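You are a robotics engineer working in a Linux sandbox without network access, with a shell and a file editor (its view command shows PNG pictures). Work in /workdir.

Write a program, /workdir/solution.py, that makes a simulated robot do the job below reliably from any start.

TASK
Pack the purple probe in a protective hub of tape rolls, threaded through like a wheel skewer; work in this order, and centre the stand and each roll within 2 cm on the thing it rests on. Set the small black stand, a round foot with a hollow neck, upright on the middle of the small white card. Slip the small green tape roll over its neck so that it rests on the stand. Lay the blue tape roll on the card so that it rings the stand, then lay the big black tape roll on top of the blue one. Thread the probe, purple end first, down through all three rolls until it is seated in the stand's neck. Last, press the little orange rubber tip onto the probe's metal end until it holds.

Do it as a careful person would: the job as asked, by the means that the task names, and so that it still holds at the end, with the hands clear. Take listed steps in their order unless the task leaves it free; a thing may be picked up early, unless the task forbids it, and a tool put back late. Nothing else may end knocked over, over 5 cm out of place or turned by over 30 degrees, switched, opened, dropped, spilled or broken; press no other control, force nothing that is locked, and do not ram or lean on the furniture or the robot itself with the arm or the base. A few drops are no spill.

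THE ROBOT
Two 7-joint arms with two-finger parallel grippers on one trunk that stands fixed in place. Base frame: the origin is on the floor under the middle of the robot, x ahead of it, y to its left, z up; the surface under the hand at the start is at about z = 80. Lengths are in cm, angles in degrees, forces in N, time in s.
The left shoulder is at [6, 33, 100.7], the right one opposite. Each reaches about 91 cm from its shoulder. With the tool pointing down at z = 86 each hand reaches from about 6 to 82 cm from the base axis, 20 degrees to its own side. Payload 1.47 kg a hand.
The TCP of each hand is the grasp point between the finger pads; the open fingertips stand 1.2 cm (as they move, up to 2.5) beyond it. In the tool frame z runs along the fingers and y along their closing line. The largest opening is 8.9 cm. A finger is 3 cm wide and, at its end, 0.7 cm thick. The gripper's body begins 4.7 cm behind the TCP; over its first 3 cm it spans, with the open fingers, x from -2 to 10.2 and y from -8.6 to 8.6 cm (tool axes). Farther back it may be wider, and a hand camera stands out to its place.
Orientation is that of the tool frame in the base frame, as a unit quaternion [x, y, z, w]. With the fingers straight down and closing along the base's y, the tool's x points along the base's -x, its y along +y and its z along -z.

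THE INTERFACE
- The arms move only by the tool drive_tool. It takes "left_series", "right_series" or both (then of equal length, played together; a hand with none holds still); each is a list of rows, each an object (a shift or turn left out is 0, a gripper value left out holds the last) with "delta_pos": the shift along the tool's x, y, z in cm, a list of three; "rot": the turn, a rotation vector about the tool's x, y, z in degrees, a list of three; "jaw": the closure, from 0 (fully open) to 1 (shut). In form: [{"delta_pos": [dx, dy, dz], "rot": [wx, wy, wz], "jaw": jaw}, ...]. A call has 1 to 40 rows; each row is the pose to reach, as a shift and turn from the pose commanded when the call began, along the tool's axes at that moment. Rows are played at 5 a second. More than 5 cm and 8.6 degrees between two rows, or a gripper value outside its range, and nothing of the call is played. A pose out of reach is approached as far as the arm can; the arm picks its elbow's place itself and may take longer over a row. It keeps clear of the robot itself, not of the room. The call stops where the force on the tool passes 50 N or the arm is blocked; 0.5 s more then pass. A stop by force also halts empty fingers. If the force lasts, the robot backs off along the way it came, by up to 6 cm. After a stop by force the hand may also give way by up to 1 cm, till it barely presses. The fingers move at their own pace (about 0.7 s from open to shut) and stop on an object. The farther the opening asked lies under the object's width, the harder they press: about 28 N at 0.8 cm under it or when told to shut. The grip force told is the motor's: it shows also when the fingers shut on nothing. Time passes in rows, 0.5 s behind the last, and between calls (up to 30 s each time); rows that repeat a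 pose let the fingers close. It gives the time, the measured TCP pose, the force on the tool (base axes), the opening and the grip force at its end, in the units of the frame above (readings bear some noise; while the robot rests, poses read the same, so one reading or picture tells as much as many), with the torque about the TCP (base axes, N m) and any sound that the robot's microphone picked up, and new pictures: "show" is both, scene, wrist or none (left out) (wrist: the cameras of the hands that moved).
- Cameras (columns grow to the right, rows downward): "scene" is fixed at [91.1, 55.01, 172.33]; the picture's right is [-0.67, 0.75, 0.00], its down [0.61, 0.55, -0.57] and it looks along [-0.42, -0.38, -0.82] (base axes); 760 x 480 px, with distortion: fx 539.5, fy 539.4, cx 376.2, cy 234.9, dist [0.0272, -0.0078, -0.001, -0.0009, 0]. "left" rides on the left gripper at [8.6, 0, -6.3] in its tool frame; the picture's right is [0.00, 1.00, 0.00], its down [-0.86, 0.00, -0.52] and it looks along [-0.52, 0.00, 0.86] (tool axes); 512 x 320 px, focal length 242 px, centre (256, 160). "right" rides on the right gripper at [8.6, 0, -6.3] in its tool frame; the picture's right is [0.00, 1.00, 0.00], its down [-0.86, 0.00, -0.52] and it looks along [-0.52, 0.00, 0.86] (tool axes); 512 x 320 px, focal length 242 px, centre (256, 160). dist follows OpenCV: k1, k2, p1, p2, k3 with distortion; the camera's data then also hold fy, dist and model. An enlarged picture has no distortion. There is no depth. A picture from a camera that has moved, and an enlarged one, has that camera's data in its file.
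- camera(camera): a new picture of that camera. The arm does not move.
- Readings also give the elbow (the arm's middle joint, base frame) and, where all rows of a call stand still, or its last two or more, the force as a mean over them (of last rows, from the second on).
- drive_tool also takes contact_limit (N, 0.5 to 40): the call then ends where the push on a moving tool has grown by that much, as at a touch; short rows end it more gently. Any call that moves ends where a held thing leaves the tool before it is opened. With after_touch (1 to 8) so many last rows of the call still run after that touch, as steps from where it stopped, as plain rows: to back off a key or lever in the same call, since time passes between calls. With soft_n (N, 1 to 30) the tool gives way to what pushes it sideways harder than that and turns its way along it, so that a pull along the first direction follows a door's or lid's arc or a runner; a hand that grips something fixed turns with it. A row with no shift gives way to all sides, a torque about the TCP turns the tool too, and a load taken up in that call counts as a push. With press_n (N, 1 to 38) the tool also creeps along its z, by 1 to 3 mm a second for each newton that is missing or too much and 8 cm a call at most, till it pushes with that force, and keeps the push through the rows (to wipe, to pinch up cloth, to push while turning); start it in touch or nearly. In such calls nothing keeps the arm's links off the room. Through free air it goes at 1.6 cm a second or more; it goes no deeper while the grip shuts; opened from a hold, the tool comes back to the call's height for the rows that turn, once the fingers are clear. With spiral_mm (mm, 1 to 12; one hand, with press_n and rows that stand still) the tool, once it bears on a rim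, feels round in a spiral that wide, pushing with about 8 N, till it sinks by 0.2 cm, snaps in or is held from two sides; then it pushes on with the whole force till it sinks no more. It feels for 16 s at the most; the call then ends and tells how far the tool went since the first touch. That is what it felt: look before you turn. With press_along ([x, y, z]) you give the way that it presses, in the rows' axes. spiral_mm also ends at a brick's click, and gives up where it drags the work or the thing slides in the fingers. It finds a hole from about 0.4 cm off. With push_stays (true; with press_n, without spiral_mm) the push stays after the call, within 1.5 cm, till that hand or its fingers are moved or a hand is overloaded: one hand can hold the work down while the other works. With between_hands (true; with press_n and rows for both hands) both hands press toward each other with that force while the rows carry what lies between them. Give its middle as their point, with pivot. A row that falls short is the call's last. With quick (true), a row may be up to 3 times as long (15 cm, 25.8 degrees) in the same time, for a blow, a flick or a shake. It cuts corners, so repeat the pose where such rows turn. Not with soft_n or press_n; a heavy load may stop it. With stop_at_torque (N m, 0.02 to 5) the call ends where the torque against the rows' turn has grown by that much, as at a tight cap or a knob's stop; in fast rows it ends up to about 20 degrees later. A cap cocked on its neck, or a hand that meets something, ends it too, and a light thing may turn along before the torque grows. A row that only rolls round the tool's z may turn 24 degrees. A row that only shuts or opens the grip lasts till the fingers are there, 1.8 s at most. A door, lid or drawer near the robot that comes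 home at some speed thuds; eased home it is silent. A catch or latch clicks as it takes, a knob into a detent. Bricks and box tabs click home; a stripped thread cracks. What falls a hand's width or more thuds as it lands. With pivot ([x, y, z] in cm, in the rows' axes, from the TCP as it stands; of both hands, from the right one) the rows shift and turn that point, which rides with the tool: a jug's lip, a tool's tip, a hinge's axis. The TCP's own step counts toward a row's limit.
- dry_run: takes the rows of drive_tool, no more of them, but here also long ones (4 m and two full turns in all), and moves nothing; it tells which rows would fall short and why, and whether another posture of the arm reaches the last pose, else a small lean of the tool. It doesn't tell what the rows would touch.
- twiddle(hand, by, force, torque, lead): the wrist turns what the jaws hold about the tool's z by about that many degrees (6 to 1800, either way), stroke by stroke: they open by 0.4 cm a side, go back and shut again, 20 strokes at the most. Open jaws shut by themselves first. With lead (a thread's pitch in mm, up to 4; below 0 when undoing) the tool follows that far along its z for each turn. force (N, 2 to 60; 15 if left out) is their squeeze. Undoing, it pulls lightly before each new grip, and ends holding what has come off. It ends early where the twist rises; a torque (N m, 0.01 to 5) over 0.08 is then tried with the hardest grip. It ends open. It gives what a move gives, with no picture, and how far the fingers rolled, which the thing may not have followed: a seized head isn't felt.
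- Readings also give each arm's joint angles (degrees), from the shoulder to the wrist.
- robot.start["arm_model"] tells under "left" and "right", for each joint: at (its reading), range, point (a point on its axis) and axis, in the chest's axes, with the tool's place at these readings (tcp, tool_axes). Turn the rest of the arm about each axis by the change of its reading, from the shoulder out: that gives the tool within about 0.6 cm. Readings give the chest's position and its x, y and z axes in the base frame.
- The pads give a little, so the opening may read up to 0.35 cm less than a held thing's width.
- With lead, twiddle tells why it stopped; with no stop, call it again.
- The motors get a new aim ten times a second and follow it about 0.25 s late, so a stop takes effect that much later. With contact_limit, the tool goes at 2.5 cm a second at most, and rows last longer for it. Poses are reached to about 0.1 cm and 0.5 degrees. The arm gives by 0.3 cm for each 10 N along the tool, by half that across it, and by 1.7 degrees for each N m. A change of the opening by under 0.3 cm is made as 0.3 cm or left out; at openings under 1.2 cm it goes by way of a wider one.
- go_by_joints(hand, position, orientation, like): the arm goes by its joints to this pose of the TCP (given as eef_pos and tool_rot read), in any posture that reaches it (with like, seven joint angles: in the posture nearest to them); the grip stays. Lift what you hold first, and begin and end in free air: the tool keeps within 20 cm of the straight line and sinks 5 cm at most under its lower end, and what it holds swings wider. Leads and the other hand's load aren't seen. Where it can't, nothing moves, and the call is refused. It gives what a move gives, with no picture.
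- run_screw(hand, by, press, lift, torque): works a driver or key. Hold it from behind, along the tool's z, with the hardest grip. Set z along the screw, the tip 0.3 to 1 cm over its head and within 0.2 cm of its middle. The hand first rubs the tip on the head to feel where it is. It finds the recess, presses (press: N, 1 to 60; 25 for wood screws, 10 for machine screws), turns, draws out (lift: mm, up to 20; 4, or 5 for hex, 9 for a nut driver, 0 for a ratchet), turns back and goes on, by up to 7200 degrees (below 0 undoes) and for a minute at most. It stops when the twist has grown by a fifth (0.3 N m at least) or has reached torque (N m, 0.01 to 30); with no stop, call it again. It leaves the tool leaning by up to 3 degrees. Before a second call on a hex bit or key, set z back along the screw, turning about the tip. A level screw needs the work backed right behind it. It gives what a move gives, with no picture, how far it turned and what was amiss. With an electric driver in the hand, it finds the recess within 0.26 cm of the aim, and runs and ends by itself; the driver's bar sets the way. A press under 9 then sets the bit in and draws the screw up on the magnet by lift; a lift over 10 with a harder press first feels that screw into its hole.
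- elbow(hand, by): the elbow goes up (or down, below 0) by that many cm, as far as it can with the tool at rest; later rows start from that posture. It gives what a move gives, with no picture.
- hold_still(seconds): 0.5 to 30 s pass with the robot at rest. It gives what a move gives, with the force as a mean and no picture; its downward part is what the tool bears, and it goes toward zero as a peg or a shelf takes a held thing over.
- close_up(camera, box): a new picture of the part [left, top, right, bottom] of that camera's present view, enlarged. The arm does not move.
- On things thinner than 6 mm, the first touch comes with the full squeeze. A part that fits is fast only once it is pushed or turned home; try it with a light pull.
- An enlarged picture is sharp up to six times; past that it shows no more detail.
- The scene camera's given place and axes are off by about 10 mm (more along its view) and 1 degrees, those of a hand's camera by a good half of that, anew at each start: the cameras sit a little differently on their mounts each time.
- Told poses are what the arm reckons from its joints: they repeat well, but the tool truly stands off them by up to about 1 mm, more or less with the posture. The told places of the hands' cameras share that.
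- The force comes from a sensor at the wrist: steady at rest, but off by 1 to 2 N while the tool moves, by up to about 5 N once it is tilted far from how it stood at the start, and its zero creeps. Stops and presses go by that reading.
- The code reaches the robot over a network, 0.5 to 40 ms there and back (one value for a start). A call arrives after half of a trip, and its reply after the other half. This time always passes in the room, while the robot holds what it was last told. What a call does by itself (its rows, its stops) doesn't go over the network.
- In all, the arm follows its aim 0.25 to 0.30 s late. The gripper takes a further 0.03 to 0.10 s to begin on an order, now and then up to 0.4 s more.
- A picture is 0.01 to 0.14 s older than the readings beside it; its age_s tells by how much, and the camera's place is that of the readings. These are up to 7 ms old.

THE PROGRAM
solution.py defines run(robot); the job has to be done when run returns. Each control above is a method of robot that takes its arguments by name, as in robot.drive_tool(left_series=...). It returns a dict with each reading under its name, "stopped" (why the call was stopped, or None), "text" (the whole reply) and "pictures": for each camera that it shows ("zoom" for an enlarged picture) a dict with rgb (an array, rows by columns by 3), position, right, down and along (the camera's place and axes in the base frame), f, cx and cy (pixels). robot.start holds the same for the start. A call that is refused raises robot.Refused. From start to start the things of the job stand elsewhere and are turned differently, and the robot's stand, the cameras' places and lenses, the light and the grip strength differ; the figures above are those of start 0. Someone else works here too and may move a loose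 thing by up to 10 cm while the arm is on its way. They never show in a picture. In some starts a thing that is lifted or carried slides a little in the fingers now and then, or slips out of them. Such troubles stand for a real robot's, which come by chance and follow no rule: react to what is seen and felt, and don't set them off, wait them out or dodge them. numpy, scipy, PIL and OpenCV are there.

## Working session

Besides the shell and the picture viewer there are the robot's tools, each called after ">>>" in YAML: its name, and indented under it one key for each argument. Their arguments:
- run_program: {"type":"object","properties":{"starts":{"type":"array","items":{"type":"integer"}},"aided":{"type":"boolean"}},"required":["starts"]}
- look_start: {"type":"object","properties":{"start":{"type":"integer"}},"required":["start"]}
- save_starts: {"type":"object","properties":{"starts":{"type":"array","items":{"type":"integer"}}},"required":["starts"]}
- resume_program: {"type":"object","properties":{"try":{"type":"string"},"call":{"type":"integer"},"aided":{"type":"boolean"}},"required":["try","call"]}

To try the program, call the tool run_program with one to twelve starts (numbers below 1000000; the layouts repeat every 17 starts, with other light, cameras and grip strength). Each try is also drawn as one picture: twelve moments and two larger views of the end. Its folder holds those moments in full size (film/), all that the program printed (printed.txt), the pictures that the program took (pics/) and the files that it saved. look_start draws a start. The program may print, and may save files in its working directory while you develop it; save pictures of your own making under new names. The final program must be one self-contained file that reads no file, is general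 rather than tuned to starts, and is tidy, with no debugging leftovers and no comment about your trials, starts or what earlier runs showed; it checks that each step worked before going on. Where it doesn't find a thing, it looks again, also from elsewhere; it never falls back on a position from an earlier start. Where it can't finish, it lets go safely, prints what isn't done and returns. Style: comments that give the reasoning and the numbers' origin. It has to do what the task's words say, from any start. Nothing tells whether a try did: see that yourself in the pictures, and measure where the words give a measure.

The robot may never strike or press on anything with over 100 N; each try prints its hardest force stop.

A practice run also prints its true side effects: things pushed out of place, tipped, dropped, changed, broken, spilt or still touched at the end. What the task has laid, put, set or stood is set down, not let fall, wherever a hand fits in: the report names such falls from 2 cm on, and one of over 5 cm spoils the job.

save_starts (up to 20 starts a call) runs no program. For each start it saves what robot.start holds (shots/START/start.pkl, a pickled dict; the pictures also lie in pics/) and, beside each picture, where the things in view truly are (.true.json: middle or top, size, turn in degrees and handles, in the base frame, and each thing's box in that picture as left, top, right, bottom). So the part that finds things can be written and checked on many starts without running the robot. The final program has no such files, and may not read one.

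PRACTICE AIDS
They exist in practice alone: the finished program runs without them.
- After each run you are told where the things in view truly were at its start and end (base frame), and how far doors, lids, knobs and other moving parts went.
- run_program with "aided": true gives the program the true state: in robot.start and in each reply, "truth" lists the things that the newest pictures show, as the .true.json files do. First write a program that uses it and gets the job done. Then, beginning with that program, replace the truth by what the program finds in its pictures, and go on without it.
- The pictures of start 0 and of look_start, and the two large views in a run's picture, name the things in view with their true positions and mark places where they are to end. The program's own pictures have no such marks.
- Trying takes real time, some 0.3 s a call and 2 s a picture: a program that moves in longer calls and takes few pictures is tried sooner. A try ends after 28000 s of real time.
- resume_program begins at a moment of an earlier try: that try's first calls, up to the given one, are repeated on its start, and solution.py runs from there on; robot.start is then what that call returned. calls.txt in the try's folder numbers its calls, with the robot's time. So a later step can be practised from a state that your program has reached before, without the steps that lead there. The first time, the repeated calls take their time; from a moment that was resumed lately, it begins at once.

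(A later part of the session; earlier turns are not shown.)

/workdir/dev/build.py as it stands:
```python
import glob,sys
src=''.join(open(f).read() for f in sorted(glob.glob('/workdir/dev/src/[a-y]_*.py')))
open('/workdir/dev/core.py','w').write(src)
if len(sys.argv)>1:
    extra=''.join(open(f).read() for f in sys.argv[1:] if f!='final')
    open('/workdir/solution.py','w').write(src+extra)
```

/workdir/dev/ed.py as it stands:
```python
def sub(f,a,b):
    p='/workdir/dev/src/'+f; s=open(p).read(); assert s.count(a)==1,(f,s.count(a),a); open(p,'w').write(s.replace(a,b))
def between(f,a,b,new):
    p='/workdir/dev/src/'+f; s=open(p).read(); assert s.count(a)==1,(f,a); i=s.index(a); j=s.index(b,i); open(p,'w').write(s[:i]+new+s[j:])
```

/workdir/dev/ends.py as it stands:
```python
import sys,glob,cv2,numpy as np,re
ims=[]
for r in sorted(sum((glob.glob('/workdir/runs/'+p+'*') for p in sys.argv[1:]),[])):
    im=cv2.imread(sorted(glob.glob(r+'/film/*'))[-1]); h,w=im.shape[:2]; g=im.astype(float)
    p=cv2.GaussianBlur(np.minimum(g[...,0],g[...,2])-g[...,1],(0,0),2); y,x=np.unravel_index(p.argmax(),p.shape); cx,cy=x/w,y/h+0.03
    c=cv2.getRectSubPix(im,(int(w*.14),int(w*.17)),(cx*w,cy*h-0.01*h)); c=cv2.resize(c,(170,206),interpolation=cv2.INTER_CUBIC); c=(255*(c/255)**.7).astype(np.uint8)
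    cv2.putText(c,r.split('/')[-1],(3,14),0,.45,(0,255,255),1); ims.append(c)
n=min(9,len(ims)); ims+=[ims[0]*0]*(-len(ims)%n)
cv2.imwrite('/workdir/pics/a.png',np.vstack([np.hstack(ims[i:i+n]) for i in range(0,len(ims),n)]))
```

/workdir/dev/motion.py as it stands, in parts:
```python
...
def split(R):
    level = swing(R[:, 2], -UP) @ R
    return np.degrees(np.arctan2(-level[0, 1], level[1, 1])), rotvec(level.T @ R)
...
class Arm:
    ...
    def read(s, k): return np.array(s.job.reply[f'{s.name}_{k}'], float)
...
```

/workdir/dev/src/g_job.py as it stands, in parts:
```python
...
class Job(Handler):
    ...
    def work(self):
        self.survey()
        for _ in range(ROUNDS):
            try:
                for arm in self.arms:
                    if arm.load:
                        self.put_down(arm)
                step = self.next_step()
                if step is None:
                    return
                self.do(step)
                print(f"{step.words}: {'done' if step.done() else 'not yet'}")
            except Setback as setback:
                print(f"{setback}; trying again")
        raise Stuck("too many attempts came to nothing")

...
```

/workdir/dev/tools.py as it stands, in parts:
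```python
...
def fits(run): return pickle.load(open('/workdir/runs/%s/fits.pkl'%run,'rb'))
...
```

>>> run_program:
  starts: [134,140,142,143,144,145,146,147,148,149,150,151]

```text
start 134: the program ran to its end; ended at 377 s after 178 calls; force stops 0; side effects: none; picture: runs/046_start134/film.png
truly, at the start (base frame, cm): probe stand middle [76.4, 7.5, 82.7], turned 11.0 degrees; test log card middle [50.7, 18.1, 80.0], turned 47.0 degrees; insulating tape middle [48.9, 3.0, 80.9], turned 66.0 degrees; masking tape middle [58.4, 36.5, 81.2], turned -29.0 degrees; duct tape middle [59.9, -44.7, 82.4], turned -157.0 degrees; touch probe middle [50.6, -15.0, 80.8], turned -90.0 degrees; probe stand well top [76.4, 7.5, 80.8], turned 11.0 degrees; rubber tip middle [68.0, -7.0, 81.1], turned -90.0 degrees; plus jog button middle [74.2, 32.3, 85.6], slid to -0.0 (shut 0.0, open 0.4); minus jog button middle [74.2, 36.3, 85.6], slid to -0.0 (shut 0.0, open 0.4); stop knob middle [79.3, 29.9, 87.9], slid to 0.0 (shut 0.0, open 0.8)
truly, at the end (base frame, cm): probe stand middle [51.0, 18.1, 82.8], turned 26.0 degrees; test log card middle [50.7, 18.1, 80.0], turned 47.0 degrees; insulating tape middle [50.9, 18.1, 82.3], turned 70.0 degrees; masking tape middle [50.7, 18.0, 81.3], turned -33.0 degrees; duct tape middle [50.9, 18.7, 85.0], turned -157.0 degrees; touch probe middle [51.0, 18.0, 87.3], turned -31.0 degrees; probe stand well top [51.0, 18.1, 80.9], turned 26.0 degrees; rubber tip middle [51.0, 18.0, 93.8], turned -37.0 degrees
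truly, parts that move: plus jog button slides from 0 (shut) to 4 (open) mm: -0 at the start, -0 to -0 on the way, -0 at the end; minus jog button slides from 0 (shut) to 4 (open) mm: -0 at the start, -0 to -0 on the way, -0 at the end; stop knob slides from 0 (shut) to 8 (open) mm: 0 at the start, 0 to 0 on the way, 0 at the end; angle dial turns from -120 (shut) to 120 (open) degrees: 120 at the start, 120 to 120 on the way, 120 at the end; turntable turns from 0 (shut) to 90 (open) degrees: 90 at the start, 90 to 90 on the way, 90 at the end; sweep button slides from 0 (shut) to 4 (open) mm: -0 at the start, -0 to -0 on the way, -0 at the end; home button slides from 0 (shut) to 4 (open) mm: -0 at the start, -0 to -0 on the way, -0 at the end; speed dial turns from -40 (shut) to 40 (open) degrees: 40 at the start, 40 to 40 on the way, 40 at the end
set the stand on the card: done
slip the green roll over its neck: done
lay the blue roll round the stand: done
lay the black roll on the blue one: done
seat the probe in the neck: done
press the rubber tip onto the probe: done
All steps are done.

start 140: the program ran to its end; ended at 351 s after 171 calls; force stops 0; side effects: none; picture: runs/046_start140/film.png
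truly, at the start (base frame, cm): probe stand middle [63.0, 12.7, 82.7], turned -66.0 degrees; test log card middle [46.6, 4.4, 80.0], turned 107.0 degrees; insulating tape middle [55.6, 28.4, 80.9], turned -40.0 degrees; masking tape middle [49.6, 43.9, 81.2], turned -132.0 degrees; duct tape middle [48.5, -19.3, 82.4], turned -82.0 degrees; touch probe middle [40.6, -10.0, 80.8], turned -90.0 degrees; probe stand well top [63.0, 12.7, 80.8], turned -66.0 degrees; rubber tip middle [58.0, -2.0, 81.1], turned -90.0 degrees; meter switch middle [66.3, -16.7, 85.7], turned to 60.0 degrees (shut 0.0, open 60.0); plus jog button middle [64.2, 37.3, 85.6], slid to -0.0 (shut 0.0, open 0.4); log button middle [63.7, -23.5, 85.2], slid to -0.0 (shut 0.0, open 0.4); stop knob middle [69.3, 34.9, 87.9], slid to 0.0 (shut 0.0, open 0.8); minus jog button middle [64.2, 41.3, 85.6], slid to -0.0 (shut 0.0, open 0.4); tare button middle [67.5, -21.3, 85.2], slid to -0.0 (shut 0.0, open 0.4); sweep button middle [64.2, 45.7, 85.6], slid to -0.0 (shut 0.0, open 0.4); clear button middle [67.5, -25.7, 85.2], slid to -0.0 (shut 0.0, open 0.4)
truly, at the end (base frame, cm): probe stand middle [46.9, 4.3, 82.8], turned -67.0 degrees; test log card middle [46.6, 4.4, 80.0], turned 107.0 degrees; insulating tape middle [47.2, 4.2, 82.3], turned -47.0 degrees; masking tape middle [46.7, 4.2, 81.3], turned -131.0 degrees; duct tape middle [47.1, 4.5, 85.0], turned -75.0 degrees; touch probe middle [47.0, 4.1, 87.3], turned -47.0 degrees; probe stand well top [46.9, 4.3, 80.9], turned -67.0 degrees; home button middle [64.2, 49.7, 85.6], slid to -0.0 (shut 0.0, open 0.4); sweep button middle [64.2, 45.7, 85.6], slid to -0.0 (shut 0.0, open 0.4); go button middle [64.2, 53.7, 85.6], slid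 to -0.0 (shut 0.0, open 0.4); minus jog button middle [64.2, 41.3, 85.6], slid to -0.0 (shut 0.0, open 0.4); plus jog button middle [64.2, 37.3, 85.6], slid to -0.0 (shut 0.0, open 0.4); 200 g test weight middle [64.0, -51.5, 83.1], turned -90.0 degrees; 100 g test weight middle [64.0, -47.5, 82.6], turned -90.0 degrees; 50 g test weight middle [64.0, -44.1, 82.2], turned -90.0 degrees; 20 g test weight middle [64.0, -41.3, 81.9], turned -90.0 degrees
truly, parts that move: meter switch turns from 0 (shut) to 60 (open) degrees: 60 at the start, 60 to 60 on the way, 60 at the end; plus jog button slides from 0 (shut) to 4 (open) mm: -0 at the start, -0 to -0 on the way, -0 at the end; log button slides from 0 (shut) to 4 (open) mm: -0 at the start, -0 to -0 on the way, -0 at the end; stop knob slides from 0 (shut) to 8 (open) mm: 0 at the start, 0 to 0 on the way, 0 at the end; minus jog button slides from 0 (shut) to 4 (open) mm: -0 at the start, -0 to -0 on the way, -0 at the end; tare button slides from 0 (shut) to 4 (open) mm: -0 at the start, -0 to -0 on the way, -0 at the end; sweep button slides from 0 (shut) to 4 (open) mm: -0 at the start, -0 to -0 on the way, -0 at the end; clear button slides from 0 (shut) to 4 (open) mm: -0 at the start, -0 to -0 on the way, -0 at the end
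set the stand on the card: done
slip the green roll over its neck: done
lay the blue roll round the stand: done
lay the black roll on the blue one: done
seat the probe in the neck: done
press the rubber tip onto the probe: done
All steps are done.

start 142: the program ran to its end; ended at 436 s after 208 calls; force stops 0; side effects: none; picture: runs/046_start142/film.png
truly, at the start (base frame, cm): probe stand middle [66.1, 2.2, 82.7], turned 19.0 degrees; test log card middle [44.3, -7.4, 80.0], turned -172.0 degrees; insulating tape middle [48.5, 12.3, 80.9], turned 50.0 degrees; masking tape middle [50.6, 27.4, 81.2], turned 67.0 degrees; duct tape middle [38.9, -46.9, 82.4], turned 93.0 degrees; touch probe middle [40.6, -15.0, 80.8], turned -90.0 degrees; probe stand well top [66.1, 2.2, 80.8], turned 19.0 degrees; rubber tip middle [58.0, -7.0, 81.1], turned -90.0 degrees; meter switch middle [66.3, -21.7, 85.7], turned to 60.0 degrees (shut 0.0, open 60.0); log button middle [63.7, -28.5, 85.2], slid to -0.0 (shut 0.0, open 0.4); tare button middle [67.5, -26.3, 85.2], slid to -0.0 (shut 0.0, open 0.4); plus jog button middle [64.2, 32.3, 85.6], slid to -0.0 (shut 0.0, open 0.4); clear button middle [67.5, -30.7, 85.2], slid to -0.0 (shut 0.0, open 0.4); unit dial middle [66.3, -35.3, 85.7], turned to -40.0 degrees (shut -40.0, open 40.0); stop knob middle [69.3, 29.9, 87.9], slid to 0.0 (shut 0.0, open 0.8)
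truly, at the end (base frame, cm): probe stand middle [44.4, -7.5, 82.8], turned 16.0 degrees; test log card middle [44.3, -7.4, 80.0], turned -172.0 degrees; insulating tape middle [44.7, -7.7, 82.3], turned 48.0 degrees; masking tape middle [44.2, -7.6, 81.3], turned 74.0 degrees; duct tape middle [44.6, -7.3, 85.0], turned 95.0 degrees; touch probe middle [44.5, -7.7, 87.3], turned -104.0 degrees; 100 g test weight middle [64.0, -52.5, 82.6], turned -90.0 degrees; 50 g test weight middle [64.0, -49.1, 82.2], turned -90.0 degrees; 20 g test weight middle [64.0, -46.3, 81.9], turned -90.0 degrees; 200 g test weight middle [64.0, -56.5, 83.1], turned -90.0 degrees; weight block middle [64.0, -51.9, 80.8], turned -90.0 degrees; unit dial middle [66.3, -35.3, 85.7], turned to -40.0 degrees (shut -40.0, open 40.0)
truly, parts that move: meter switch turns from 0 (shut) to 60 (open) degrees: 60 at the start, 60 to 60 on the way, 60 at the end; log button slides from 0 (shut) to 4 (open) mm: -0 at the start, -0 to -0 on the way, -0 at the end; tare button slides from 0 (shut) to 4 (open) mm: -0 at the start, -0 to -0 on the way, -0 at the end; plus jog button slides from 0 (shut) to 4 (open) mm: -0 at the start, -0 to -0 on the way, -0 at the end; clear button slides from 0 (shut) to 4 (open) mm: -0 at the start, -0 to -0 on the way, -0 at the end; unit dial turns from -40 (shut) to 40 (open) degrees: -40 at the start, -40 to -40 on the way, -40 at the end; stop knob slides from 0 (shut) to 8 (open) mm: 0 at the start, 0 to 0 on the way, 0 at the end; minus jog button slides from 0 (shut) to 4 (open) mm: -0 at the start, -0 to -0 on the way, -0 at the end
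set the stand on the card: done
slip the green roll over its neck: done
lay the blue roll round the stand: done
lay the black roll on the blue one: done
seat the probe in the neck: not yet
seat the probe in the neck: done
press the rubber tip onto the probe: done
All steps are done.

start 143: the program ran to its end; ended at 345 s after 169 calls; force stops 0; side effects: none; picture: runs/046_start143/film.png
truly, at the start (base frame, cm): probe stand middle [62.0, 6.7, 82.7], turned 70.0 degrees; test log card middle [41.4, -2.7, 80.0], turned -73.0 degrees; insulating tape middle [46.2, 16.0, 80.9], turned -137.0 degrees; masking tape middle [44.0, 35.7, 81.2], turned 147.0 degrees; duct tape middle [50.1, -46.1, 82.4], turned -144.0 degrees; touch probe middle [40.6, -20.0, 80.8], turned -90.0 degrees; probe stand well top [62.0, 6.7, 80.8], turned 70.0 degrees; plus jog button middle [64.2, 27.3, 85.6], slid to -0.0 (shut 0.0, open 0.4); minus jog button middle [64.2, 31.3, 85.6], slid to -0.0 (shut 0.0, open 0.4); sweep button middle [64.2, 35.7, 85.6], slid to -0.0 (shut 0.0, open 0.4); stop knob middle [69.3, 24.9, 87.9], slid to 0.0 (shut 0.0, open 0.8); home button middle [64.2, 39.7, 85.6], slid to -0.0 (shut 0.0, open 0.4); rubber tip middle [58.0, -12.0, 81.1], turned -90.0 degrees; go button middle [64.2, 43.7, 85.6], slid to -0.0 (shut 0.0, open 0.4); speed dial middle [68.9, 37.3, 86.1], turned to 40.0 degrees (shut -40.0, open 40.0); angle dial middle [73.1, 30.7, 86.1], turned to 120.0 degrees (shut -120.0, open 120.0)
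truly, at the end (base frame, cm): probe stand middle [41.5, -2.9, 82.8], turned 69.0 degrees; test log card middle [41.4, -2.7, 80.0], turned -73.0 degrees; insulating tape middle [41.7, -3.1, 82.3], turned -138.0 degrees; masking tape middle [41.4, -2.6, 81.3], turned 148.0 degrees; duct tape middle [41.6, -2.5, 85.0], turned -137.0 degrees; touch probe middle [41.6, -2.9, 87.3], turned -58.0 degrees; go button middle [64.2, 43.7, 85.6], slid to -0.0 (shut 0.0, open 0.4); home button middle [64.2, 39.7, 85.6], slid to -0.0 (shut 0.0, open 0.4); sweep button middle [64.2, 35.7, 85.6], slid to -0.0 (shut 0.0, open 0.4); 20 g test weight middle [64.0, -51.3, 81.9], turned -90.0 degrees; 50 g test weight middle [64.0, -54.1, 82.2], turned -90.0 degrees; log button middle [63.7, -33.5, 85.2], slid to -0.0 (shut 0.0, open 0.4); unit dial middle [66.3, -40.3, 85.7], turned to -40.0 degrees (shut -40.0, open 40.0); 100 g test weight middle [64.0, -57.5, 82.6], turned -90.0 degrees; minus jog button middle [64.2, 31.3, 85.6], slid to -0.0 (shut 0.0, open 0.4); 200 g test weight middle [64.0, -61.5, 83.1], turned -90.0 degrees
truly, parts that move: plus jog button slides from 0 (shut) to 4 (open) mm: -0 at the start, -0 to -0 on the way, -0 at the end; minus jog button slides from 0 (shut) to 4 (open) mm: -0 at the start, -0 to -0 on the way, -0 at the end; sweep button slides from 0 (shut) to 4 (open) mm: -0 at the start, -0 to -0 on the way, -0 at the end; stop knob slides from 0 (shut) to 8 (open) mm: 0 at the start, 0 to 0 on the way, 0 at the end; home button slides from 0 (shut) to 4 (open) mm: -0 at the start, -0 to -0 on the way, -0 at the end; go button slides from 0 (shut) to 4 (open) mm: -0 at the start, -0 to -0 on the way, -0 at the end; speed dial turns from -40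 (shut) to 40 (open) degrees: 40 at the start, 40 to 40 on the way, 40 at the end; angle dial turns from -120 (shut) to 120 (open) degrees: 120 at the start, 120 to 120 on the way, 120 at the end
set the stand on the card: done
slip the green roll over its neck: done
lay the blue roll round the stand: done
lay the black roll on the blue one: done
seat the probe in the neck: done
press the rubber tip onto the probe: done
All steps are done.

start 144: the program ran to its end; ended at 334 s after 163 calls; force stops 0; side effects: none; picture: runs/046_start144/film.png
truly, at the start (base frame, cm): probe stand middle [75.1, -7.0, 82.7], turned 80.0 degrees; test log card middle [56.0, 23.0, 80.0], turned 97.0 degrees; insulating tape middle [56.2, 12.5, 80.9], turned -169.0 degrees; masking tape middle [51.2, 43.7, 81.2], turned 15.0 degrees; duct tape middle [53.8, -44.5, 82.4], turned -139.0 degrees; touch probe middle [50.6, -10.0, 80.8], turned -90.0 degrees; probe stand well top [75.1, -7.0, 80.8], turned 80.0 degrees; log button middle [73.7, -23.5, 85.2], slid to -0.0 (shut 0.0, open 0.4); meter switch middle [76.3, -16.7, 85.7], turned to 60.0 degrees (shut 0.0, open 60.0); rubber tip middle [68.0, -2.0, 81.1], turned -90.0 degrees; tare button middle [77.5, -21.3, 85.2], slid to -0.0 (shut 0.0, open 0.4); unit dial middle [76.3, -30.3, 85.7], turned to -40.0 degrees (shut -40.0, open 40.0); clear button middle [77.5, -25.7, 85.2], slid to -0.0 (shut 0.0, open 0.4)
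truly, at the end (base frame, cm): probe stand middle [56.4, 23.1, 82.8], turned 117.0 degrees; test log card middle [56.0, 23.0, 80.0], turned 97.0 degrees; insulating tape middle [56.7, 23.1, 82.3], turned -176.0 degrees; masking tape middle [56.3, 22.9, 81.3], turned 19.0 degrees; duct tape middle [56.6, 22.6, 85.0], turned -76.0 degrees; touch probe middle [56.4, 23.2, 87.3], turned -167.0 degrees; probe stand well top [56.4, 23.1, 80.9], turned 117.0 degrees; rubber tip middle [56.4, 23.2, 93.8], turned -92.0 degrees
truly, parts that move: log button slides from 0 (shut) to 4 (open) mm: -0 at the start, -0 to -0 on the way, -0 at the end; meter switch turns from 0 (shut) to 60 (open) degrees: 60 at the start, 60 to 60 on the way, 60 at the end; tare button slides from 0 (shut) to 4 (open) mm: -0 at the start, -0 to -0 on the way, -0 at the end; unit dial turns from -40 (shut) to 40 (open) degrees: -40 at the start, -40 to -40 on the way, -40 at the end; clear button slides from 0 (shut) to 4 (open) mm: -0 at the start, -0 to -0 on the way, -0 at the end; plus jog button slides from 0 (shut) to 4 (open) mm: -0 at the start, -0 to -0 on the way, -0 at the end; stop knob slides from 0 (shut) to 8 (open) mm: 0 at the start, 0 to 0 on the way, 0 at the end; minus jog button slides from 0 (shut) to 4 (open) mm: -0 at the start, -0 to -0 on the way, -0 at the end
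set the stand on the card: done
slip the green roll over its neck: done
lay the blue roll round the stand: done
lay the black roll on the blue one: done
seat the probe in the neck: done
press the rubber tip onto the probe: done
All steps are done.

start 145: the program ran to its end; ended at 376 s after 172 calls; force stops 0; side effects: none; picture: runs/046_start145/film.png
truly, at the start (base frame, cm): probe stand middle [66.8, 2.8, 82.7], turned -78.0 degrees; test log card middle [44.8, 9.9, 80.0], turned 121.0 degrees; insulating tape middle [53.6, 37.5, 80.9], turned -33.0 degrees; masking tape middle [38.4, 48.5, 81.2], turned 101.0 degrees; duct tape middle [50.0, -43.6, 82.4], turned 119.0 degrees; touch probe middle [40.6, -15.0, 80.8], turned -90.0 degrees; probe stand well top [66.8, 2.8, 80.8], turned -78.0 degrees; rubber tip middle [58.0, -7.0, 81.1], turned -90.0 degrees; meter switch middle [66.3, -21.7, 85.7], turned to 60.0 degrees (shut 0.0, open 60.0); log button middle [63.7, -28.5, 85.2], slid to -0.0 (shut 0.0, open 0.4); tare button middle [67.5, -26.3, 85.2], slid to -0.0 (shut 0.0, open 0.4); plus jog button middle [64.2, 32.3, 85.6], slid to -0.0 (shut 0.0, open 0.4); minus jog button middle [64.2, 36.3, 85.6], slid to -0.0 (shut 0.0, open 0.4); clear button middle [67.5, -30.7, 85.2], slid to -0.0 (shut 0.0, open 0.4); stop knob middle [69.3, 29.9, 87.9], slid to 0.0 (shut 0.0, open 0.8); sweep button middle [64.2, 40.7, 85.6], slid to -0.0 (shut 0.0, open 0.4)
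truly, at the end (base frame, cm): probe stand middle [44.8, 10.0, 82.8], turned -74.0 degrees; test log card middle [44.8, 9.9, 80.0], turned 121.0 degrees; insulating tape middle [44.5, 10.0, 82.3], turned -85.0 degrees; masking tape middle [45.2, 10.1, 81.3], turned 101.0 degrees; duct tape middle [45.2, 10.0, 85.0], turned 125.0 degrees; touch probe middle [44.8, 9.8, 87.3], turned -43.0 degrees; probe stand well top [44.8, 10.0, 80.9], turned -74.0 degrees; go button middle [64.2, 48.7, 85.6], slid to -0.0 (shut 0.0, open 0.4); home button middle [64.2, 44.7, 85.6], slid to -0.0 (shut 0.0, open 0.4); sweep button middle [64.2, 40.7, 85.6], slid to -0.0 (shut 0.0, open 0.4); minus jog button middle [64.2, 36.3, 85.6], slid to -0.0 (shut 0.0, open 0.4); 100 g test weight middle [64.0, -52.5, 82.6], turned -90.0 degrees; 50 g test weight middle [64.0, -49.1, 82.2], turned -90.0 degrees; 20 g test weight middle [64.0, -46.3, 81.9], turned -90.0 degrees; 200 g test weight middle [64.0, -56.5, 83.1], turned -90.0 degrees; rubber tip middle [44.8, 9.8, 93.8], turned -84.0 degrees
truly, parts that move: meter switch turns from 0 (shut) to 60 (open) degrees: 60 at the start, 60 to 60 on the way, 60 at the end; log button slides from 0 (shut) to 4 (open) mm: -0 at the start, -0 to -0 on the way, -0 at the end; tare button slides from 0 (shut) to 4 (open) mm: -0 at the start, -0 to -0 on the way, -0 at the end; plus jog button slides from 0 (shut) to 4 (open) mm: -0 at the start, -0 to -0 on the way, -0 at the end; minus jog button slides from 0 (shut) to 4 (open) mm: -0 at the start, -0 to -0 on the way, -0 at the end; clear button slides from 0 (shut) to 4 (open) mm: -0 at the start, -0 to -0 on the way, -0 at the end; stop knob slides from 0 (shut) to 8 (open) mm: 0 at the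 start, 0 to 0 on the way, 0 at the end; sweep button slides from 0 (shut) to 4 (open) mm: -0 at the start, -0 to -0 on the way, -0 at the end
set the stand on the card: done
slip the green roll over its neck: done
lay the blue roll round the stand: done
lay the black roll on the blue one: done
seat the probe in the neck: done
press the rubber tip onto the probe: done
All steps are done.

start 146: the program ran to its end; ended at 380 s after 194 calls; force stops 0; side effects: none; picture: runs/046_start146/film.png
truly, at the start (base frame, cm): probe stand middle [69.1, -4.1, 82.7], turned -85.0 degrees; test log card middle [50.0, 6.7, 80.0], turned 163.0 degrees; insulating tape middle [61.0, 24.1, 80.9], turned 174.0 degrees; masking tape middle [60.4, 39.8, 81.2], turned -41.0 degrees; duct tape middle [45.3, -28.6, 82.4], turned 91.0 degrees; touch probe middle [45.6, -10.0, 80.8], turned -90.0 degrees; probe stand well top [69.1, -4.1, 80.8], turned -85.0 degrees; rubber tip middle [63.0, -2.0, 81.1], turned -90.0 degrees; plus jog button middle [69.2, 37.3, 85.6], slid to -0.0 (shut 0.0, open 0.4); minus jog button middle [69.2, 41.3, 85.6], slid to -0.0 (shut 0.0, open 0.4); stop knob middle [74.3, 34.9, 87.9], slid to 0.0 (shut 0.0, open 0.8); log button middle [68.7, -23.5, 85.2], slid to -0.0 (shut 0.0, open 0.4); meter switch middle [71.3, -16.7, 85.7], turned to 60.0 degrees (shut 0.0, open 60.0); sweep button middle [69.2, 45.7, 85.6], slid to -0.0 (shut 0.0, open 0.4); tare button middle [72.5, -21.3, 85.2], slid to -0.0 (shut 0.0, open 0.4); clear button middle [72.5, -25.7, 85.2], slid to -0.0 (shut 0.0, open 0.4)
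truly, at the end (base frame, cm): probe stand middle [50.0, 6.7, 82.8], turned -92.0 degrees; test log card middle [50.0, 6.7, 80.0], turned 163.0 degrees; insulating tape middle [49.9, 6.7, 82.3], turned 175.0 degrees; masking tape middle [49.7, 6.7, 81.3], turned -48.0 degrees; duct tape middle [49.8, 6.7, 85.0], turned 82.0 degrees; touch probe middle [49.9, 6.8, 87.3], turned -137.0 degrees
truly, parts that move: plus jog button slides from 0 (shut) to 4 (open) mm: -0 at the start, -0 to -0 on the way, -0 at the end; minus jog button slides from 0 (shut) to 4 (open) mm: -0 at the start, -0 to -0 on the way, -0 at the end; stop knob slides from 0 (shut) to 8 (open) mm: 0 at the start, 0 to 0 on the way, 0 at the end; log button slides from 0 (shut) to 4 (open) mm: -0 at the start, -0 to -0 on the way, -0 at the end; meter switch turns from 0 (shut) to 60 (open) degrees: 60 at the start, 60 to 60 on the way, 60 at the end; sweep button slides from 0 (shut) to 4 (open) mm: -0 at the start, -0 to -0 on the way, -0 at the end; tare button slides from 0 (shut) to 4 (open) mm: -0 at the start, -0 to -0 on the way, -0 at the end; clear button slides from 0 (shut) to 4 (open) mm: -0 at the start, -0 to -0 on the way, -0 at the end
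set the stand on the card: done
slip the green roll over its neck: done
lay the blue roll round the stand: done
lay the black roll on the blue one: done
seat the probe in the neck: done
press the rubber tip onto the probe: done
All steps are done.

start 147: the program ran to its end; ended at 369 s after 186 calls; force stops 0; side effects: none; picture: runs/046_start147/film.png
truly, at the start (base frame, cm): probe stand middle [65.4, 11.2, 82.7], turned 26.0 degrees; test log card middle [49.3, 12.9, 80.0], turned 113.0 degrees; insulating tape middle [51.7, 27.4, 80.9], turned 19.0 degrees; masking tape middle [54.6, 41.7, 81.2], turned -151.0 degrees; duct tape middle [43.0, -26.0, 82.4], turned -174.0 degrees; touch probe middle [45.6, -15.0, 80.8], turned -90.0 degrees; probe stand well top [65.4, 11.2, 80.8], turned 26.0 degrees; rubber tip middle [63.0, -7.0, 81.1], turned -90.0 degrees; meter switch middle [71.3, -21.7, 85.7], turned to 60.0 degrees (shut 0.0, open 60.0); plus jog button middle [69.2, 32.3, 85.6], slid to -0.0 (shut 0.0, open 0.4); minus jog button middle [69.2, 36.3, 85.6], slid to -0.0 (shut 0.0, open 0.4); log button middle [68.7, -28.5, 85.2], slid to -0.0 (shut 0.0, open 0.4); sweep button middle [69.2, 40.7, 85.6], slid to -0.0 (shut 0.0, open 0.4)
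truly, at the end (base frame, cm): probe stand middle [49.3, 12.9, 82.8], turned 26.0 degrees; test log card middle [49.3, 12.9, 80.0], turned 113.0 degrees; insulating tape middle [49.5, 12.8, 82.3], turned 17.0 degrees; masking tape middle [49.0, 13.0, 81.3], turned -148.0 degrees; duct tape middle [49.4, 13.2, 85.0], turned -165.0 degrees; touch probe middle [49.3, 12.9, 87.3], turned -59.0 degrees; rubber tip middle [49.3, 12.9, 93.8], turned -98.0 degrees
truly, parts that move: meter switch turns from 0 (shut) to 60 (open) degrees: 60 at the start, 60 to 60 on the way, 60 at the end; plus jog button slides from 0 (shut) to 4 (open) mm: -0 at the start, -0 to -0 on the way, -0 at the end; minus jog button slides from 0 (shut) to 4 (open) mm: -0 at the start, -0 to -0 on the way, -0 at the end; log button slides from 0 (shut) to 4 (open) mm: -0 at the start, -0 to -0 on the way, -0 at the end; sweep button slides from 0 (shut) to 4 (open) mm: -0 at the start, -0 to -0 on the way, -0 at the end; stop knob slides from 0 (shut) to 8 (open) mm: 0 at the start, 0 to 0 on the way, 0 at the end; angle dial turns from -120 (shut) to 120 (open) degrees: 120 at the start, 120 to 120 on the way, 120 at the end; speed dial turns from -40 (shut) to 40 (open) degrees: 40 at the start, 40 to 40 on the way, 40 at the end
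set the stand on the card: done
slip the green roll over its neck: done
lay the blue roll round the stand: done
lay the black roll on the blue one: done
seat the probe in the neck: done
press the rubber tip onto the probe: done
All steps are done.

start 148: the program ran to its end; ended at 366 s after 184 calls; force stops 0; side effects: none; picture: runs/046_start148/film.png
truly, at the start (base frame, cm): probe stand middle [67.3, 3.0, 82.7], turned -66.0 degrees; test log card middle [49.8, 12.8, 80.0], turned -133.0 degrees; insulating tape middle [65.0, 15.6, 80.9], turned -104.0 degrees; masking tape middle [53.7, 50.0, 81.2], turned 68.0 degrees; duct tape middle [54.4, -41.6, 82.4], turned -105.0 degrees; touch probe middle [50.6, -15.0, 80.8], turned -90.0 degrees; probe stand well top [67.3, 3.0, 80.8], turned -66.0 degrees; rubber tip middle [68.0, -7.0, 81.1], turned -90.0 degrees; meter switch middle [76.3, -21.7, 85.7], turned to 60.0 degrees (shut 0.0, open 60.0); log button middle [73.7, -28.5, 85.2], slid to -0.0 (shut 0.0, open 0.4); tare button middle [77.5, -26.3, 85.2], slid to -0.0 (shut 0.0, open 0.4); clear button middle [77.5, -30.7, 85.2], slid to -0.0 (shut 0.0, open 0.4); plus jog button middle [74.2, 32.3, 85.6], slid to -0.0 (shut 0.0, open 0.4); unit dial middle [76.3, -35.3, 85.7], turned to -40.0 degrees (shut -40.0, open 40.0); minus jog button middle [74.2, 36.3, 85.6], slid to -0.0 (shut 0.0, open 0.4); stop knob middle [79.3, 29.9, 87.9], slid to 0.0 (shut 0.0, open 0.8)
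truly, at the end (base frame, cm): probe stand middle [49.8, 12.8, 82.8], turned -73.0 degrees; test log card middle [49.8, 12.8, 80.0], turned -133.0 degrees; insulating tape middle [50.0, 12.9, 82.3], turned -104.0 degrees; masking tape middle [49.4, 12.8, 81.3], turned 65.0 degrees; duct tape middle [49.5, 12.8, 85.0], turned -113.0 degrees; touch probe middle [49.7, 12.7, 87.3], turned -60.0 degrees; probe stand well top [49.8, 12.8, 80.9], turned -73.0 degrees; rubber tip middle [49.7, 12.7, 93.8], turned -85.0 degrees
truly, parts that move: meter switch turns from 0 (shut) to 60 (open) degrees: 60 at the start, 60 to 60 on the way, 60 at the end; log button slides from 0 (shut) to 4 (open) mm: -0 at the start, -0 to -0 on the way, -0 at the end; tare button slides from 0 (shut) to 4 (open) mm: -0 at the start, -0 to -0 on the way, -0 at the end; clear button slides from 0 (shut) to 4 (open) mm: -0 at the start, -0 to -0 on the way, -0 at the end; plus jog button slides from 0 (shut) to 4 (open) mm: -0 at the start, -0 to -0 on the way, -0 at the end; unit dial turns from -40 (shut) to 40 (open) degrees: -40 at the start, -40 to -40 on the way, -40 at the end; minus jog button slides from 0 (shut) to 4 (open) mm: -0 at the start, -0 to -0 on the way, -0 at the end; stop knob slides from 0 (shut) to 8 (open) mm: 0 at the start, 0 to 0 on the way, 0 at the end
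set the stand on the card: done
slip the green roll over its neck: done
lay the blue roll round the stand: done
lay the black roll on the blue one: done
seat the probe in the neck: done
press the rubber tip onto the probe: done
All steps are done.

start 149: the program ran to its end; ended at 337 s after 164 calls; force stops 0; side effects: none; picture: runs/046_start149/film.png
truly, at the start (base frame, cm): probe stand middle [71.5, -0.3, 82.7], turned 135.0 degrees; test log card middle [53.0, -4.8, 80.0], turned 51.0 degrees; insulating tape middle [57.2, 11.3, 80.9], turned -84.0 degrees; masking tape middle [57.5, 42.7, 81.2], turned 77.0 degrees; duct tape middle [56.7, -39.1, 82.4], turned -18.0 degrees; touch probe middle [45.6, -20.0, 80.8], turned -90.0 degrees; probe stand well top [71.5, -0.3, 80.8], turned 135.0 degrees; plus jog button middle [69.2, 27.3, 85.6], slid to -0.0 (shut 0.0, open 0.4); minus jog button middle [69.2, 31.3, 85.6], slid to -0.0 (shut 0.0, open 0.4); stop knob middle [74.3, 24.9, 87.9], slid to 0.0 (shut 0.0, open 0.8); sweep button middle [69.2, 35.7, 85.6], slid to -0.0 (shut 0.0, open 0.4); home button middle [69.2, 39.7, 85.6], slid to -0.0 (shut 0.0, open 0.4); rubber tip middle [63.0, -12.0, 81.1], turned -90.0 degrees; speed dial middle [73.9, 37.3, 86.1], turned to 40.0 degrees (shut -40.0, open 40.0); angle dial middle [78.1, 30.7, 86.1], turned to 120.0 degrees (shut -120.0, open 120.0); go button middle [69.2, 43.7, 85.6], slid to -0.0 (shut 0.0, open 0.4)
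truly, at the end (base frame, cm): probe stand middle [53.0, -4.8, 82.8], turned 140.0 degrees; test log card middle [53.0, -4.8, 80.0], turned 51.0 degrees; insulating tape middle [53.2, -4.8, 82.3], turned -84.0 degrees; masking tape middle [52.7, -4.7, 81.3], turned 82.0 degrees; duct tape middle [53.2, -4.4, 85.0], turned -15.0 degrees; touch probe middle [53.0, -4.9, 87.3], turned -45.0 degrees; probe stand well top [53.0, -4.8, 80.9], turned 140.0 degrees
truly, parts that move: plus jog button slides from 0 (shut) to 4 (open) mm: -0 at the start, -0 to -0 on the way, -0 at the end; minus jog button slides from 0 (shut) to 4 (open) mm: -0 at the start, -0 to -0 on the way, -0 at the end; stop knob slides from 0 (shut) to 8 (open) mm: 0 at the start, 0 to 0 on the way, 0 at the end; sweep button slides from 0 (shut) to 4 (open) mm: -0 at the start, -0 to -0 on the way, -0 at the end; home button slides from 0 (shut) to 4 (open) mm: -0 at the start, -0 to -0 on the way, -0 at the end; speed dial turns from -40 (shut) to 40 (open) degrees: 40 at the start, 40 to 40 on the way, 40 at the end; angle dial turns from -120 (shut) to 120 (open) degrees: 120 at the start, 120 to 120 on the way, 120 at the end; go button slides from 0 (shut) to 4 (open) mm: -0 at the start, -0 to -0 on the way, -0 at the end
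set the stand on the card: done
slip the green roll over its neck: done
lay the blue roll round the stand: done
lay the black roll on the blue one: done
seat the probe in the neck: done
press the rubber tip onto the probe: done
All steps are done.

start 150: the program ran to its end; ended at 353 s after 175 calls; force stops 0; side effects: none; picture: runs/046_start150/film.png
truly, at the start (base frame, cm): probe stand middle [70.4, 4.5, 82.7], turned -111.0 degrees; test log card middle [47.1, 4.8, 80.0], turned 170.0 degrees; insulating tape middle [57.9, 17.4, 80.9], turned -24.0 degrees; masking tape middle [54.3, 32.1, 81.2], turned -44.0 degrees; duct tape middle [52.1, -36.7, 82.4], turned 45.0 degrees; touch probe middle [45.6, -15.0, 80.8], turned -90.0 degrees; probe stand well top [70.4, 4.5, 80.8], turned -111.0 degrees; rubber tip middle [63.0, -7.0, 81.1], turned -90.0 degrees; meter switch middle [71.3, -21.7, 85.7], turned to 60.0 degrees (shut 0.0, open 60.0); log button middle [68.7, -28.5, 85.2], slid to -0.0 (shut 0.0, open 0.4); tare button middle [72.5, -26.3, 85.2], slid to -0.0 (shut 0.0, open 0.4); clear button middle [72.5, -30.7, 85.2], slid to -0.0 (shut 0.0, open 0.4); unit dial middle [71.3, -35.3, 85.7], turned to -40.0 degrees (shut -40.0, open 40.0)
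truly, at the end (base frame, cm): probe stand middle [47.2, 4.8, 82.8], turned -115.0 degrees; test log card middle [47.1, 4.8, 80.0], turned 170.0 degrees; insulating tape middle [47.4, 4.7, 82.3], turned -29.0 degrees; masking tape middle [46.8, 4.9, 81.3], turned -47.0 degrees; duct tape middle [47.1, 4.9, 85.0], turned 53.0 degrees; touch probe middle [47.2, 4.6, 87.3], turned -59.0 degrees
truly, parts that move: meter switch turns from 0 (shut) to 60 (open) degrees: 60 at the start, 60 to 60 on the way, 60 at the end; log button slides from 0 (shut) to 4 (open) mm: -0 at the start, -0 to -0 on the way, -0 at the end; tare button slides from 0 (shut) to 4 (open) mm: -0 at the start, -0 to -0 on the way, -0 at the end; clear button slides from 0 (shut) to 4 (open) mm: -0 at the start, -0 to -0 on the way, -0 at the end; unit dial turns from -40 (shut) to 40 (open) degrees: -40 at the start, -40 to -40 on the way, -40 at the end; plus jog button slides from 0 (shut) to 4 (open) mm: -0 at the start, -0 to -0 on the way, -0 at the end; turntable turns from 0 (shut) to 90 (open) degrees: 90 at the start, 90 to 90 on the way, 90 at the end; stop knob slides from 0 (shut) to 8 (open) mm: 0 at the start, 0 to 0 on the way, 0 at the end
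set the stand on the card: done
slip the green roll over its neck: done
lay the blue roll round the stand: done
lay the black roll on the blue one: done
seat the probe in the neck: done
press the rubber tip onto the probe: done
All steps are done.

start 151: the program ran to its end; ended at 370 s after 177 calls; force stops 0; side effects: none; picture: runs/046_start151/film.png
truly, at the start (base frame, cm): probe stand middle [76.4, 7.5, 82.7], turned 11.0 degrees; test log card middle [50.7, 18.1, 80.0], turned 47.0 degrees; insulating tape middle [48.9, 3.0, 80.9], turned 66.0 degrees; masking tape middle [58.4, 36.5, 81.2], turned -29.0 degrees; duct tape middle [59.9, -44.7, 82.4], turned -157.0 degrees; touch probe middle [50.6, -15.0, 80.8], turned -90.0 degrees; probe stand well top [76.4, 7.5, 80.8], turned 11.0 degrees; plus jog button middle [74.2, 32.3, 85.6], slid to -0.0 (shut 0.0, open 0.4); minus jog button middle [74.2, 36.3, 85.6], slid to -0.0 (shut 0.0, open 0.4); rubber tip middle [68.0, -7.0, 81.1], turned -90.0 degrees; sweep button middle [74.2, 40.7, 85.6], slid to -0.0 (shut 0.0, open 0.4); stop knob middle [79.3, 29.9, 87.9], slid to 0.0 (shut 0.0, open 0.8)
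truly, at the end (base frame, cm): probe stand middle [50.7, 18.1, 82.8], turned 17.0 degrees; test log card middle [50.7, 18.1, 80.0], turned 47.0 degrees; insulating tape middle [50.7, 18.4, 82.3], turned 67.0 degrees; masking tape middle [50.7, 17.8, 81.3], turned -26.0 degrees; duct tape middle [50.8, 18.5, 85.0], turned -153.0 degrees; touch probe middle [50.6, 18.0, 87.3], turned -29.0 degrees; probe stand well top [50.7, 18.1, 80.9], turned 17.0 degrees; rubber tip middle [50.6, 18.0, 93.8], turned -35.0 degrees
truly, parts that move: plus jog button slides from 0 (shut) to 4 (open) mm: -0 at the start, -0 to -0 on the way, -0 at the end; minus jog button slides from 0 (shut) to 4 (open) mm: -0 at the start, -0 to -0 on the way, -0 at the end; sweep button slides from 0 (shut) to 4 (open) mm: -0 at the start, -0 to -0 on the way, -0 at the end; stop knob slides from 0 (shut) to 8 (open) mm: 0 at the start, 0 to 0 on the way, 0 at the end; angle dial turns from -120 (shut) to 120 (open) degrees: 120 at the start, 120 to 120 on the way, 120 at the end; speed dial turns from -40 (shut) to 40 (open) degrees: 40 at the start, 40 to 40 on the way, 40 at the end; turntable turns from 0 (shut) to 90 (open) degrees: 90 at the start, 90 to 90 on the way, 90 at the end; home button slides from 0 (shut) to 4 (open) mm: -0 at the start, -0 to -0 on the way, -0 at the end
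the stand slipped out of the fingers; trying again
set the stand on the card: done
slip the green roll over its neck: done
lay the blue roll round the stand: done
lay the black roll on the blue one: done
seat the probe in the neck: done
press the rubber tip onto the probe: done
All steps are done.
```

```bash
cd /workdir; python3 dev/ends.py 046; cd dev; python3 t_goes.py ../runs/046_* | awk '{c[$1]++} END{for(k in c) printf "%s:%d ",substr(k,10),c[k]; print ""}'; cat > t_margin.py <<'EOF'
import glob,pickle,collections,sys,numpy as np
res=collections.defaultdict(list)
for run in sorted(sum((glob.glob('/workdir/runs/%s*'%a) for a in sys.argv[1:]),[])):
    best={}; log=open(run+'/log.txt').read()
    first=min(int(l.split('fit v')[1].split()[0]) for l in log[log.index('> pick'):].splitlines() if 'fit v' in l)
    for f in pickle.load(open(run+'/fits.pkl','rb')):
        if f['who'] in('confirm','look_in_hand','sight_probe','card_edges'):
            k=f['n'],f['name'],f['who']+('' if f['n']>=first else ' (survey)'); best[k]=max(best.get(k,0),f['q'])
    for (n,name,who),q in best.items(): res[who,name].append((round(q,2),run[-3:]+':%d'%n))
for k in sorted(res):
    L=sorted(res[k]); print('%-22s %-11s'%k,len(L),'med',L[len(L)//2][0],' '.join('%.2f@%s'%x for x in L[:5]))
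EOF
python3 t_margin.py 044 046; grep -c "REFUSED" ../runs/046*/log.txt | grep -v ":0"; grep -h "   mount" ../runs/046*/log.txt | wc -l; grep -c "> search" ../runs/046*/log.txt | grep -v ":0"
```

```text
140:1 150:1 151:1 142:2 143:1 134:2 144:1 145:1 146:3 147:2 148:4 149:1 
card_edges (survey)    card        336 med 1.0 1.00@118:10 1.00@118:11 1.00@118:12 1.00@118:13 1.00@118:14
confirm                black roll  78 med 0.9 0.20@150:42 0.78@143:49 0.85@148:44 0.85@150:41 0.86@120:50
confirm                blue roll   97 med 0.99 0.88@145:47 0.90@127:45 0.90@128:49 0.91@144:43 0.92@121:72
confirm                card        24 med 1.0 0.82@134:32 0.92@145:33 0.94@140:32 0.96@121:61 0.97@123:34
confirm                green roll  79 med 1.0 0.05@119:35 0.07@147:35 0.98@147:42 0.99@119:42 0.99@123:40
confirm                probe       81 med 0.95 0.01@124:47 0.78@125:51 0.79@142:52 0.86@150:54 0.87@124:54
confirm                rubber tip  72 med 1.0 1.00@118:56 1.00@118:57 1.00@118:65 1.00@119:58 1.00@119:59
confirm                stand       159 med 0.92 0.01@120:28 0.30@146:35 0.31@129:35 0.74@121:60 0.74@142:33
confirm (survey)       black roll  28 med 0.93 0.20@125:26 0.63@128:27 0.67@143:25 0.69@145:25 0.78@150:26
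confirm (survey)       blue roll   27 med 0.99 0.48@128:22 0.48@128:26 0.76@140:22 0.77@123:27 0.78@143:22
confirm (survey)       card        30 med 1.0 0.74@129:5 0.74@129:6 0.74@129:7 0.74@146:5 0.74@146:6
confirm (survey)       green roll  25 med 1.0 0.64@134:23 0.79@145:21 0.86@134:28 0.87@128:21 0.97@151:25
confirm (survey)       probe       24 med 0.97 0.92@134:25 0.92@148:25 0.93@151:22 0.94@118:25 0.95@121:27
confirm (survey)       rubber tip  24 med 1.0 1.00@118:26 1.00@119:24 1.00@120:23 1.00@121:28 1.00@122:23
confirm (survey)       stand       47 med 0.81 0.21@121:32 0.23@121:34 0.23@121:56 0.28@121:42 0.29@121:35
look_in_hand           black roll  24 med 0.94 0.86@148:46 0.88@120:56 0.88@129:55 0.90@118:49 0.90@127:46
look_in_hand           blue roll   24 med 0.98 0.94@143:43 0.95@144:39 0.96@118:41 0.96@122:42 0.96@127:41
look_in_hand           green roll  24 med 1.0 0.97@118:36 0.98@125:38 0.98@145:38 0.99@119:41 0.99@121:66
look_in_hand           probe       24 med 0.89 0.83@134:52 0.84@121:94 0.85@150:53 0.87@123:54 0.87@127:51
look_in_hand           rubber tip  60 med 1.0 0.91@142:73 0.92@142:75 0.92@149:55 0.95@148:55 0.95@151:57
sight_probe            probe       84 med 0.96 0.87@125:71 0.87@146:65 0.88@144:56 0.88@148:56 0.90@129:65
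24
../runs/046_start142/log.txt:1
../runs/046_start146/log.txt:1
../runs/046_start151/log.txt:1
```

View /workdir/pics/a.png

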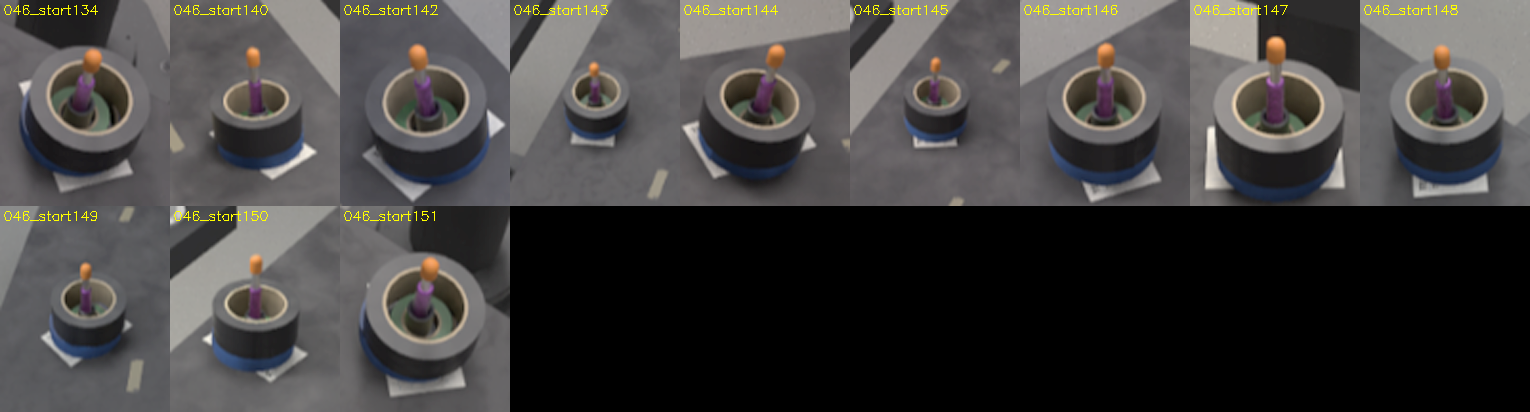

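```bash
cd /workdir; awk '/> pick/{exit} {print}' runs/044_start121/log.txt | grep -E "stand|search|examine|agree|knob" | sed 's/  */ /g; s/ moved.*//' | awk '{k=$4; if($3=="fit"){ if(!(k in q)){o[++n]=k}; if($8>q[k]){q[k]=$8; l[k]=$0}} else {o[++n]=NR; l[NR]=$0}} END{for(i=1;i<=n;i++) print l[o[i]]}' | cut -c1-110 | head -50; for x in 146:35 129:35 147:35 150:42; do r=$(ls -d runs/04[46]_start${x%:*}); n=${x#*:}; grep -E "fit v($n|$((n+1))|$((n+2))) confirm" $r/log.txt | sed 's/  */ /g; s/ moved.*//' | awk '!s[$4]++' | cut -c1-100; done
```

```text
 9.1 c5 knob [73.88 34.95 80. ]
 70.5 c40 knob [74.18 34.74 80.04]
 70.5 c42 fit v22 confirm stand q 0.79 [72.47 26.47 82.9 ] tilt 1.1
 70.5 c43 fit v23 confirm stand q 0.34 [76.55 14.58 82.79] tilt 0.0
 70.5 c44 fit v24 confirm stand q 0.30 [76.51 30.58 82.79] tilt 0.0
 91.3 c52 fit v30 confirm stand q 0.31 [77.72 1.46 82.79] tilt 0.0
 91.3 c53 fit v31 confirm stand q 0.28 [61.98 7.94 82.79] tilt 0.0
 91.3 c54 fit v32 confirm stand q 0.21 [ 52.8 -43.87 82.79] tilt 0.0
 109.3 c58 fit v34 confirm stand q 0.22 [40.15 12.43 82.79] tilt 0.0
 109.3 c59 fit v35 confirm stand q 0.19 [60.33 10.26 82.79] tilt 0.0
 121.7 c62 fit v37 confirm stand q 0.22 [63.78 68.63 82.79] tilt 0.0
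 121.7 c63 fit v38 confirm stand q 0.28 [63.97 63.6 82.79] tilt 0.0
 121.7 c64 fit v39 confirm stand q 0.27 [63.82 66.08 82.79] tilt 0.0
 134.7 c67 fit v41 confirm stand q 0.41 [ 50.2 -15. 82.79] tilt 0.0
 134.7 c68 fit v42 confirm stand q 0.27 [ 44.3 -41.85 82.79] tilt 0.0
 134.7 c69 fit v43 confirm stand q 0.40 [ 45.35 -15.05 82.79] tilt 0.0
 147.9 c73 fit v46 confirm stand q 0.76 [72.75 26.76 82.47] tilt 3.0
 147.9 c74 fit v47 confirm stand q 0.33 [77.14 13.35 82.79] tilt 0.0
 147.9 c75 fit v48 confirm stand q 0.26 [71.31 24.51 82.79] tilt 0.0
 162.8 c80 fit v50 confirm stand q 0.30 [63.27 -7.21 82.79] tilt 0.0
 162.8 c81 fit v51 confirm stand q 0.38 [ 52.75 -13.85 82.79] tilt 0.0
 162.8 c82 fit v52 confirm stand q 0.44 [ 50.74 -14. 82.79] tilt 0.0
 181.0 c86 fit v54 confirm stand q 0.32 [76.25 13.56 82.79] tilt 0.0
 181.0 c87 fit v55 confirm stand q 0.28 [75.19 3.04 82.79] tilt 0.0
 181.0 c88 fit v56 confirm stand q 0.17 [ 67.19 -12.55 82.79] tilt 0.0
 193.0 c91 fit v58 confirm stand q 0.85 [72.41 26.38 82.92] tilt 1.2
 128.8 c65 fit v35 confirm stand q 0.18 [69.28 -4.17 82.79] tilt 0.0
 128.8 c67 fit v37 confirm stand q 0.88 [69.35 4.63 82.79] tilt 0.0
 117.6 c65 fit v35 confirm stand q 0.26 [69.46 -3.87 82.81] tilt 0.0
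 117.6 c67 fit v37 confirm stand q 0.83 [68.09 -6.89 82.8 ] tilt 0.0
 160.8 c80 fit v35 confirm green roll q 0.04 [51.78 27.97 80.95] tilt 0.0
 160.8 c82 fit v37 confirm green roll q 1.00 [44.17 32.51 80.97] tilt 0.0
 218.2 c107 fit v42 confirm black roll q 0.20 [ 51.76 -37.19 82.45] tilt 0.0
 218.2 c109 fit v44 confirm black roll q 0.88 [ 52.11 -42.32 82.44] tilt 0.0
```

```bash
cd /workdir/dev; python3 - <<'EOF'
from ed import *
sub('g_job.py','''            except Setback as setback:
''','''            except (Setback, self.robot.Refused) as setback:
''')
EOF
cd ..; python3 dev/build.py final; python3 -B -c "import solution"; awk 'length>120' solution.py; grep -n "def wrong_tape" -A8 solution.py; md5sum solution.py
```

```text
402:def wrong_tape(roll, pose, views):
403-    """Whether another roll lies there; the two big ones have like cores, so edges don't part them.
404-    Blue less red is 0.2 to 0.4 of their sum on blue tape, and under 0.06 on the others."""
405-    places = pose.to_world(turned([(roll.height, roll.radius - 0.6), (roll.height / 2, roll.radius)], 24))
406-    r, _, b = np.vstack([sample(view.rgb, view.project(places)[None])[0, view.shows(places, roll, pose)]
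407-                         for view in views]).T
408-    return len(r) > 0 and (np.mean(b - r > 0.12 * (b + r + 10)) > 0.3) != (roll.hue == "blue")
409-
410-
cfae8443356e54ed75c4abb370524570  solution.py
```

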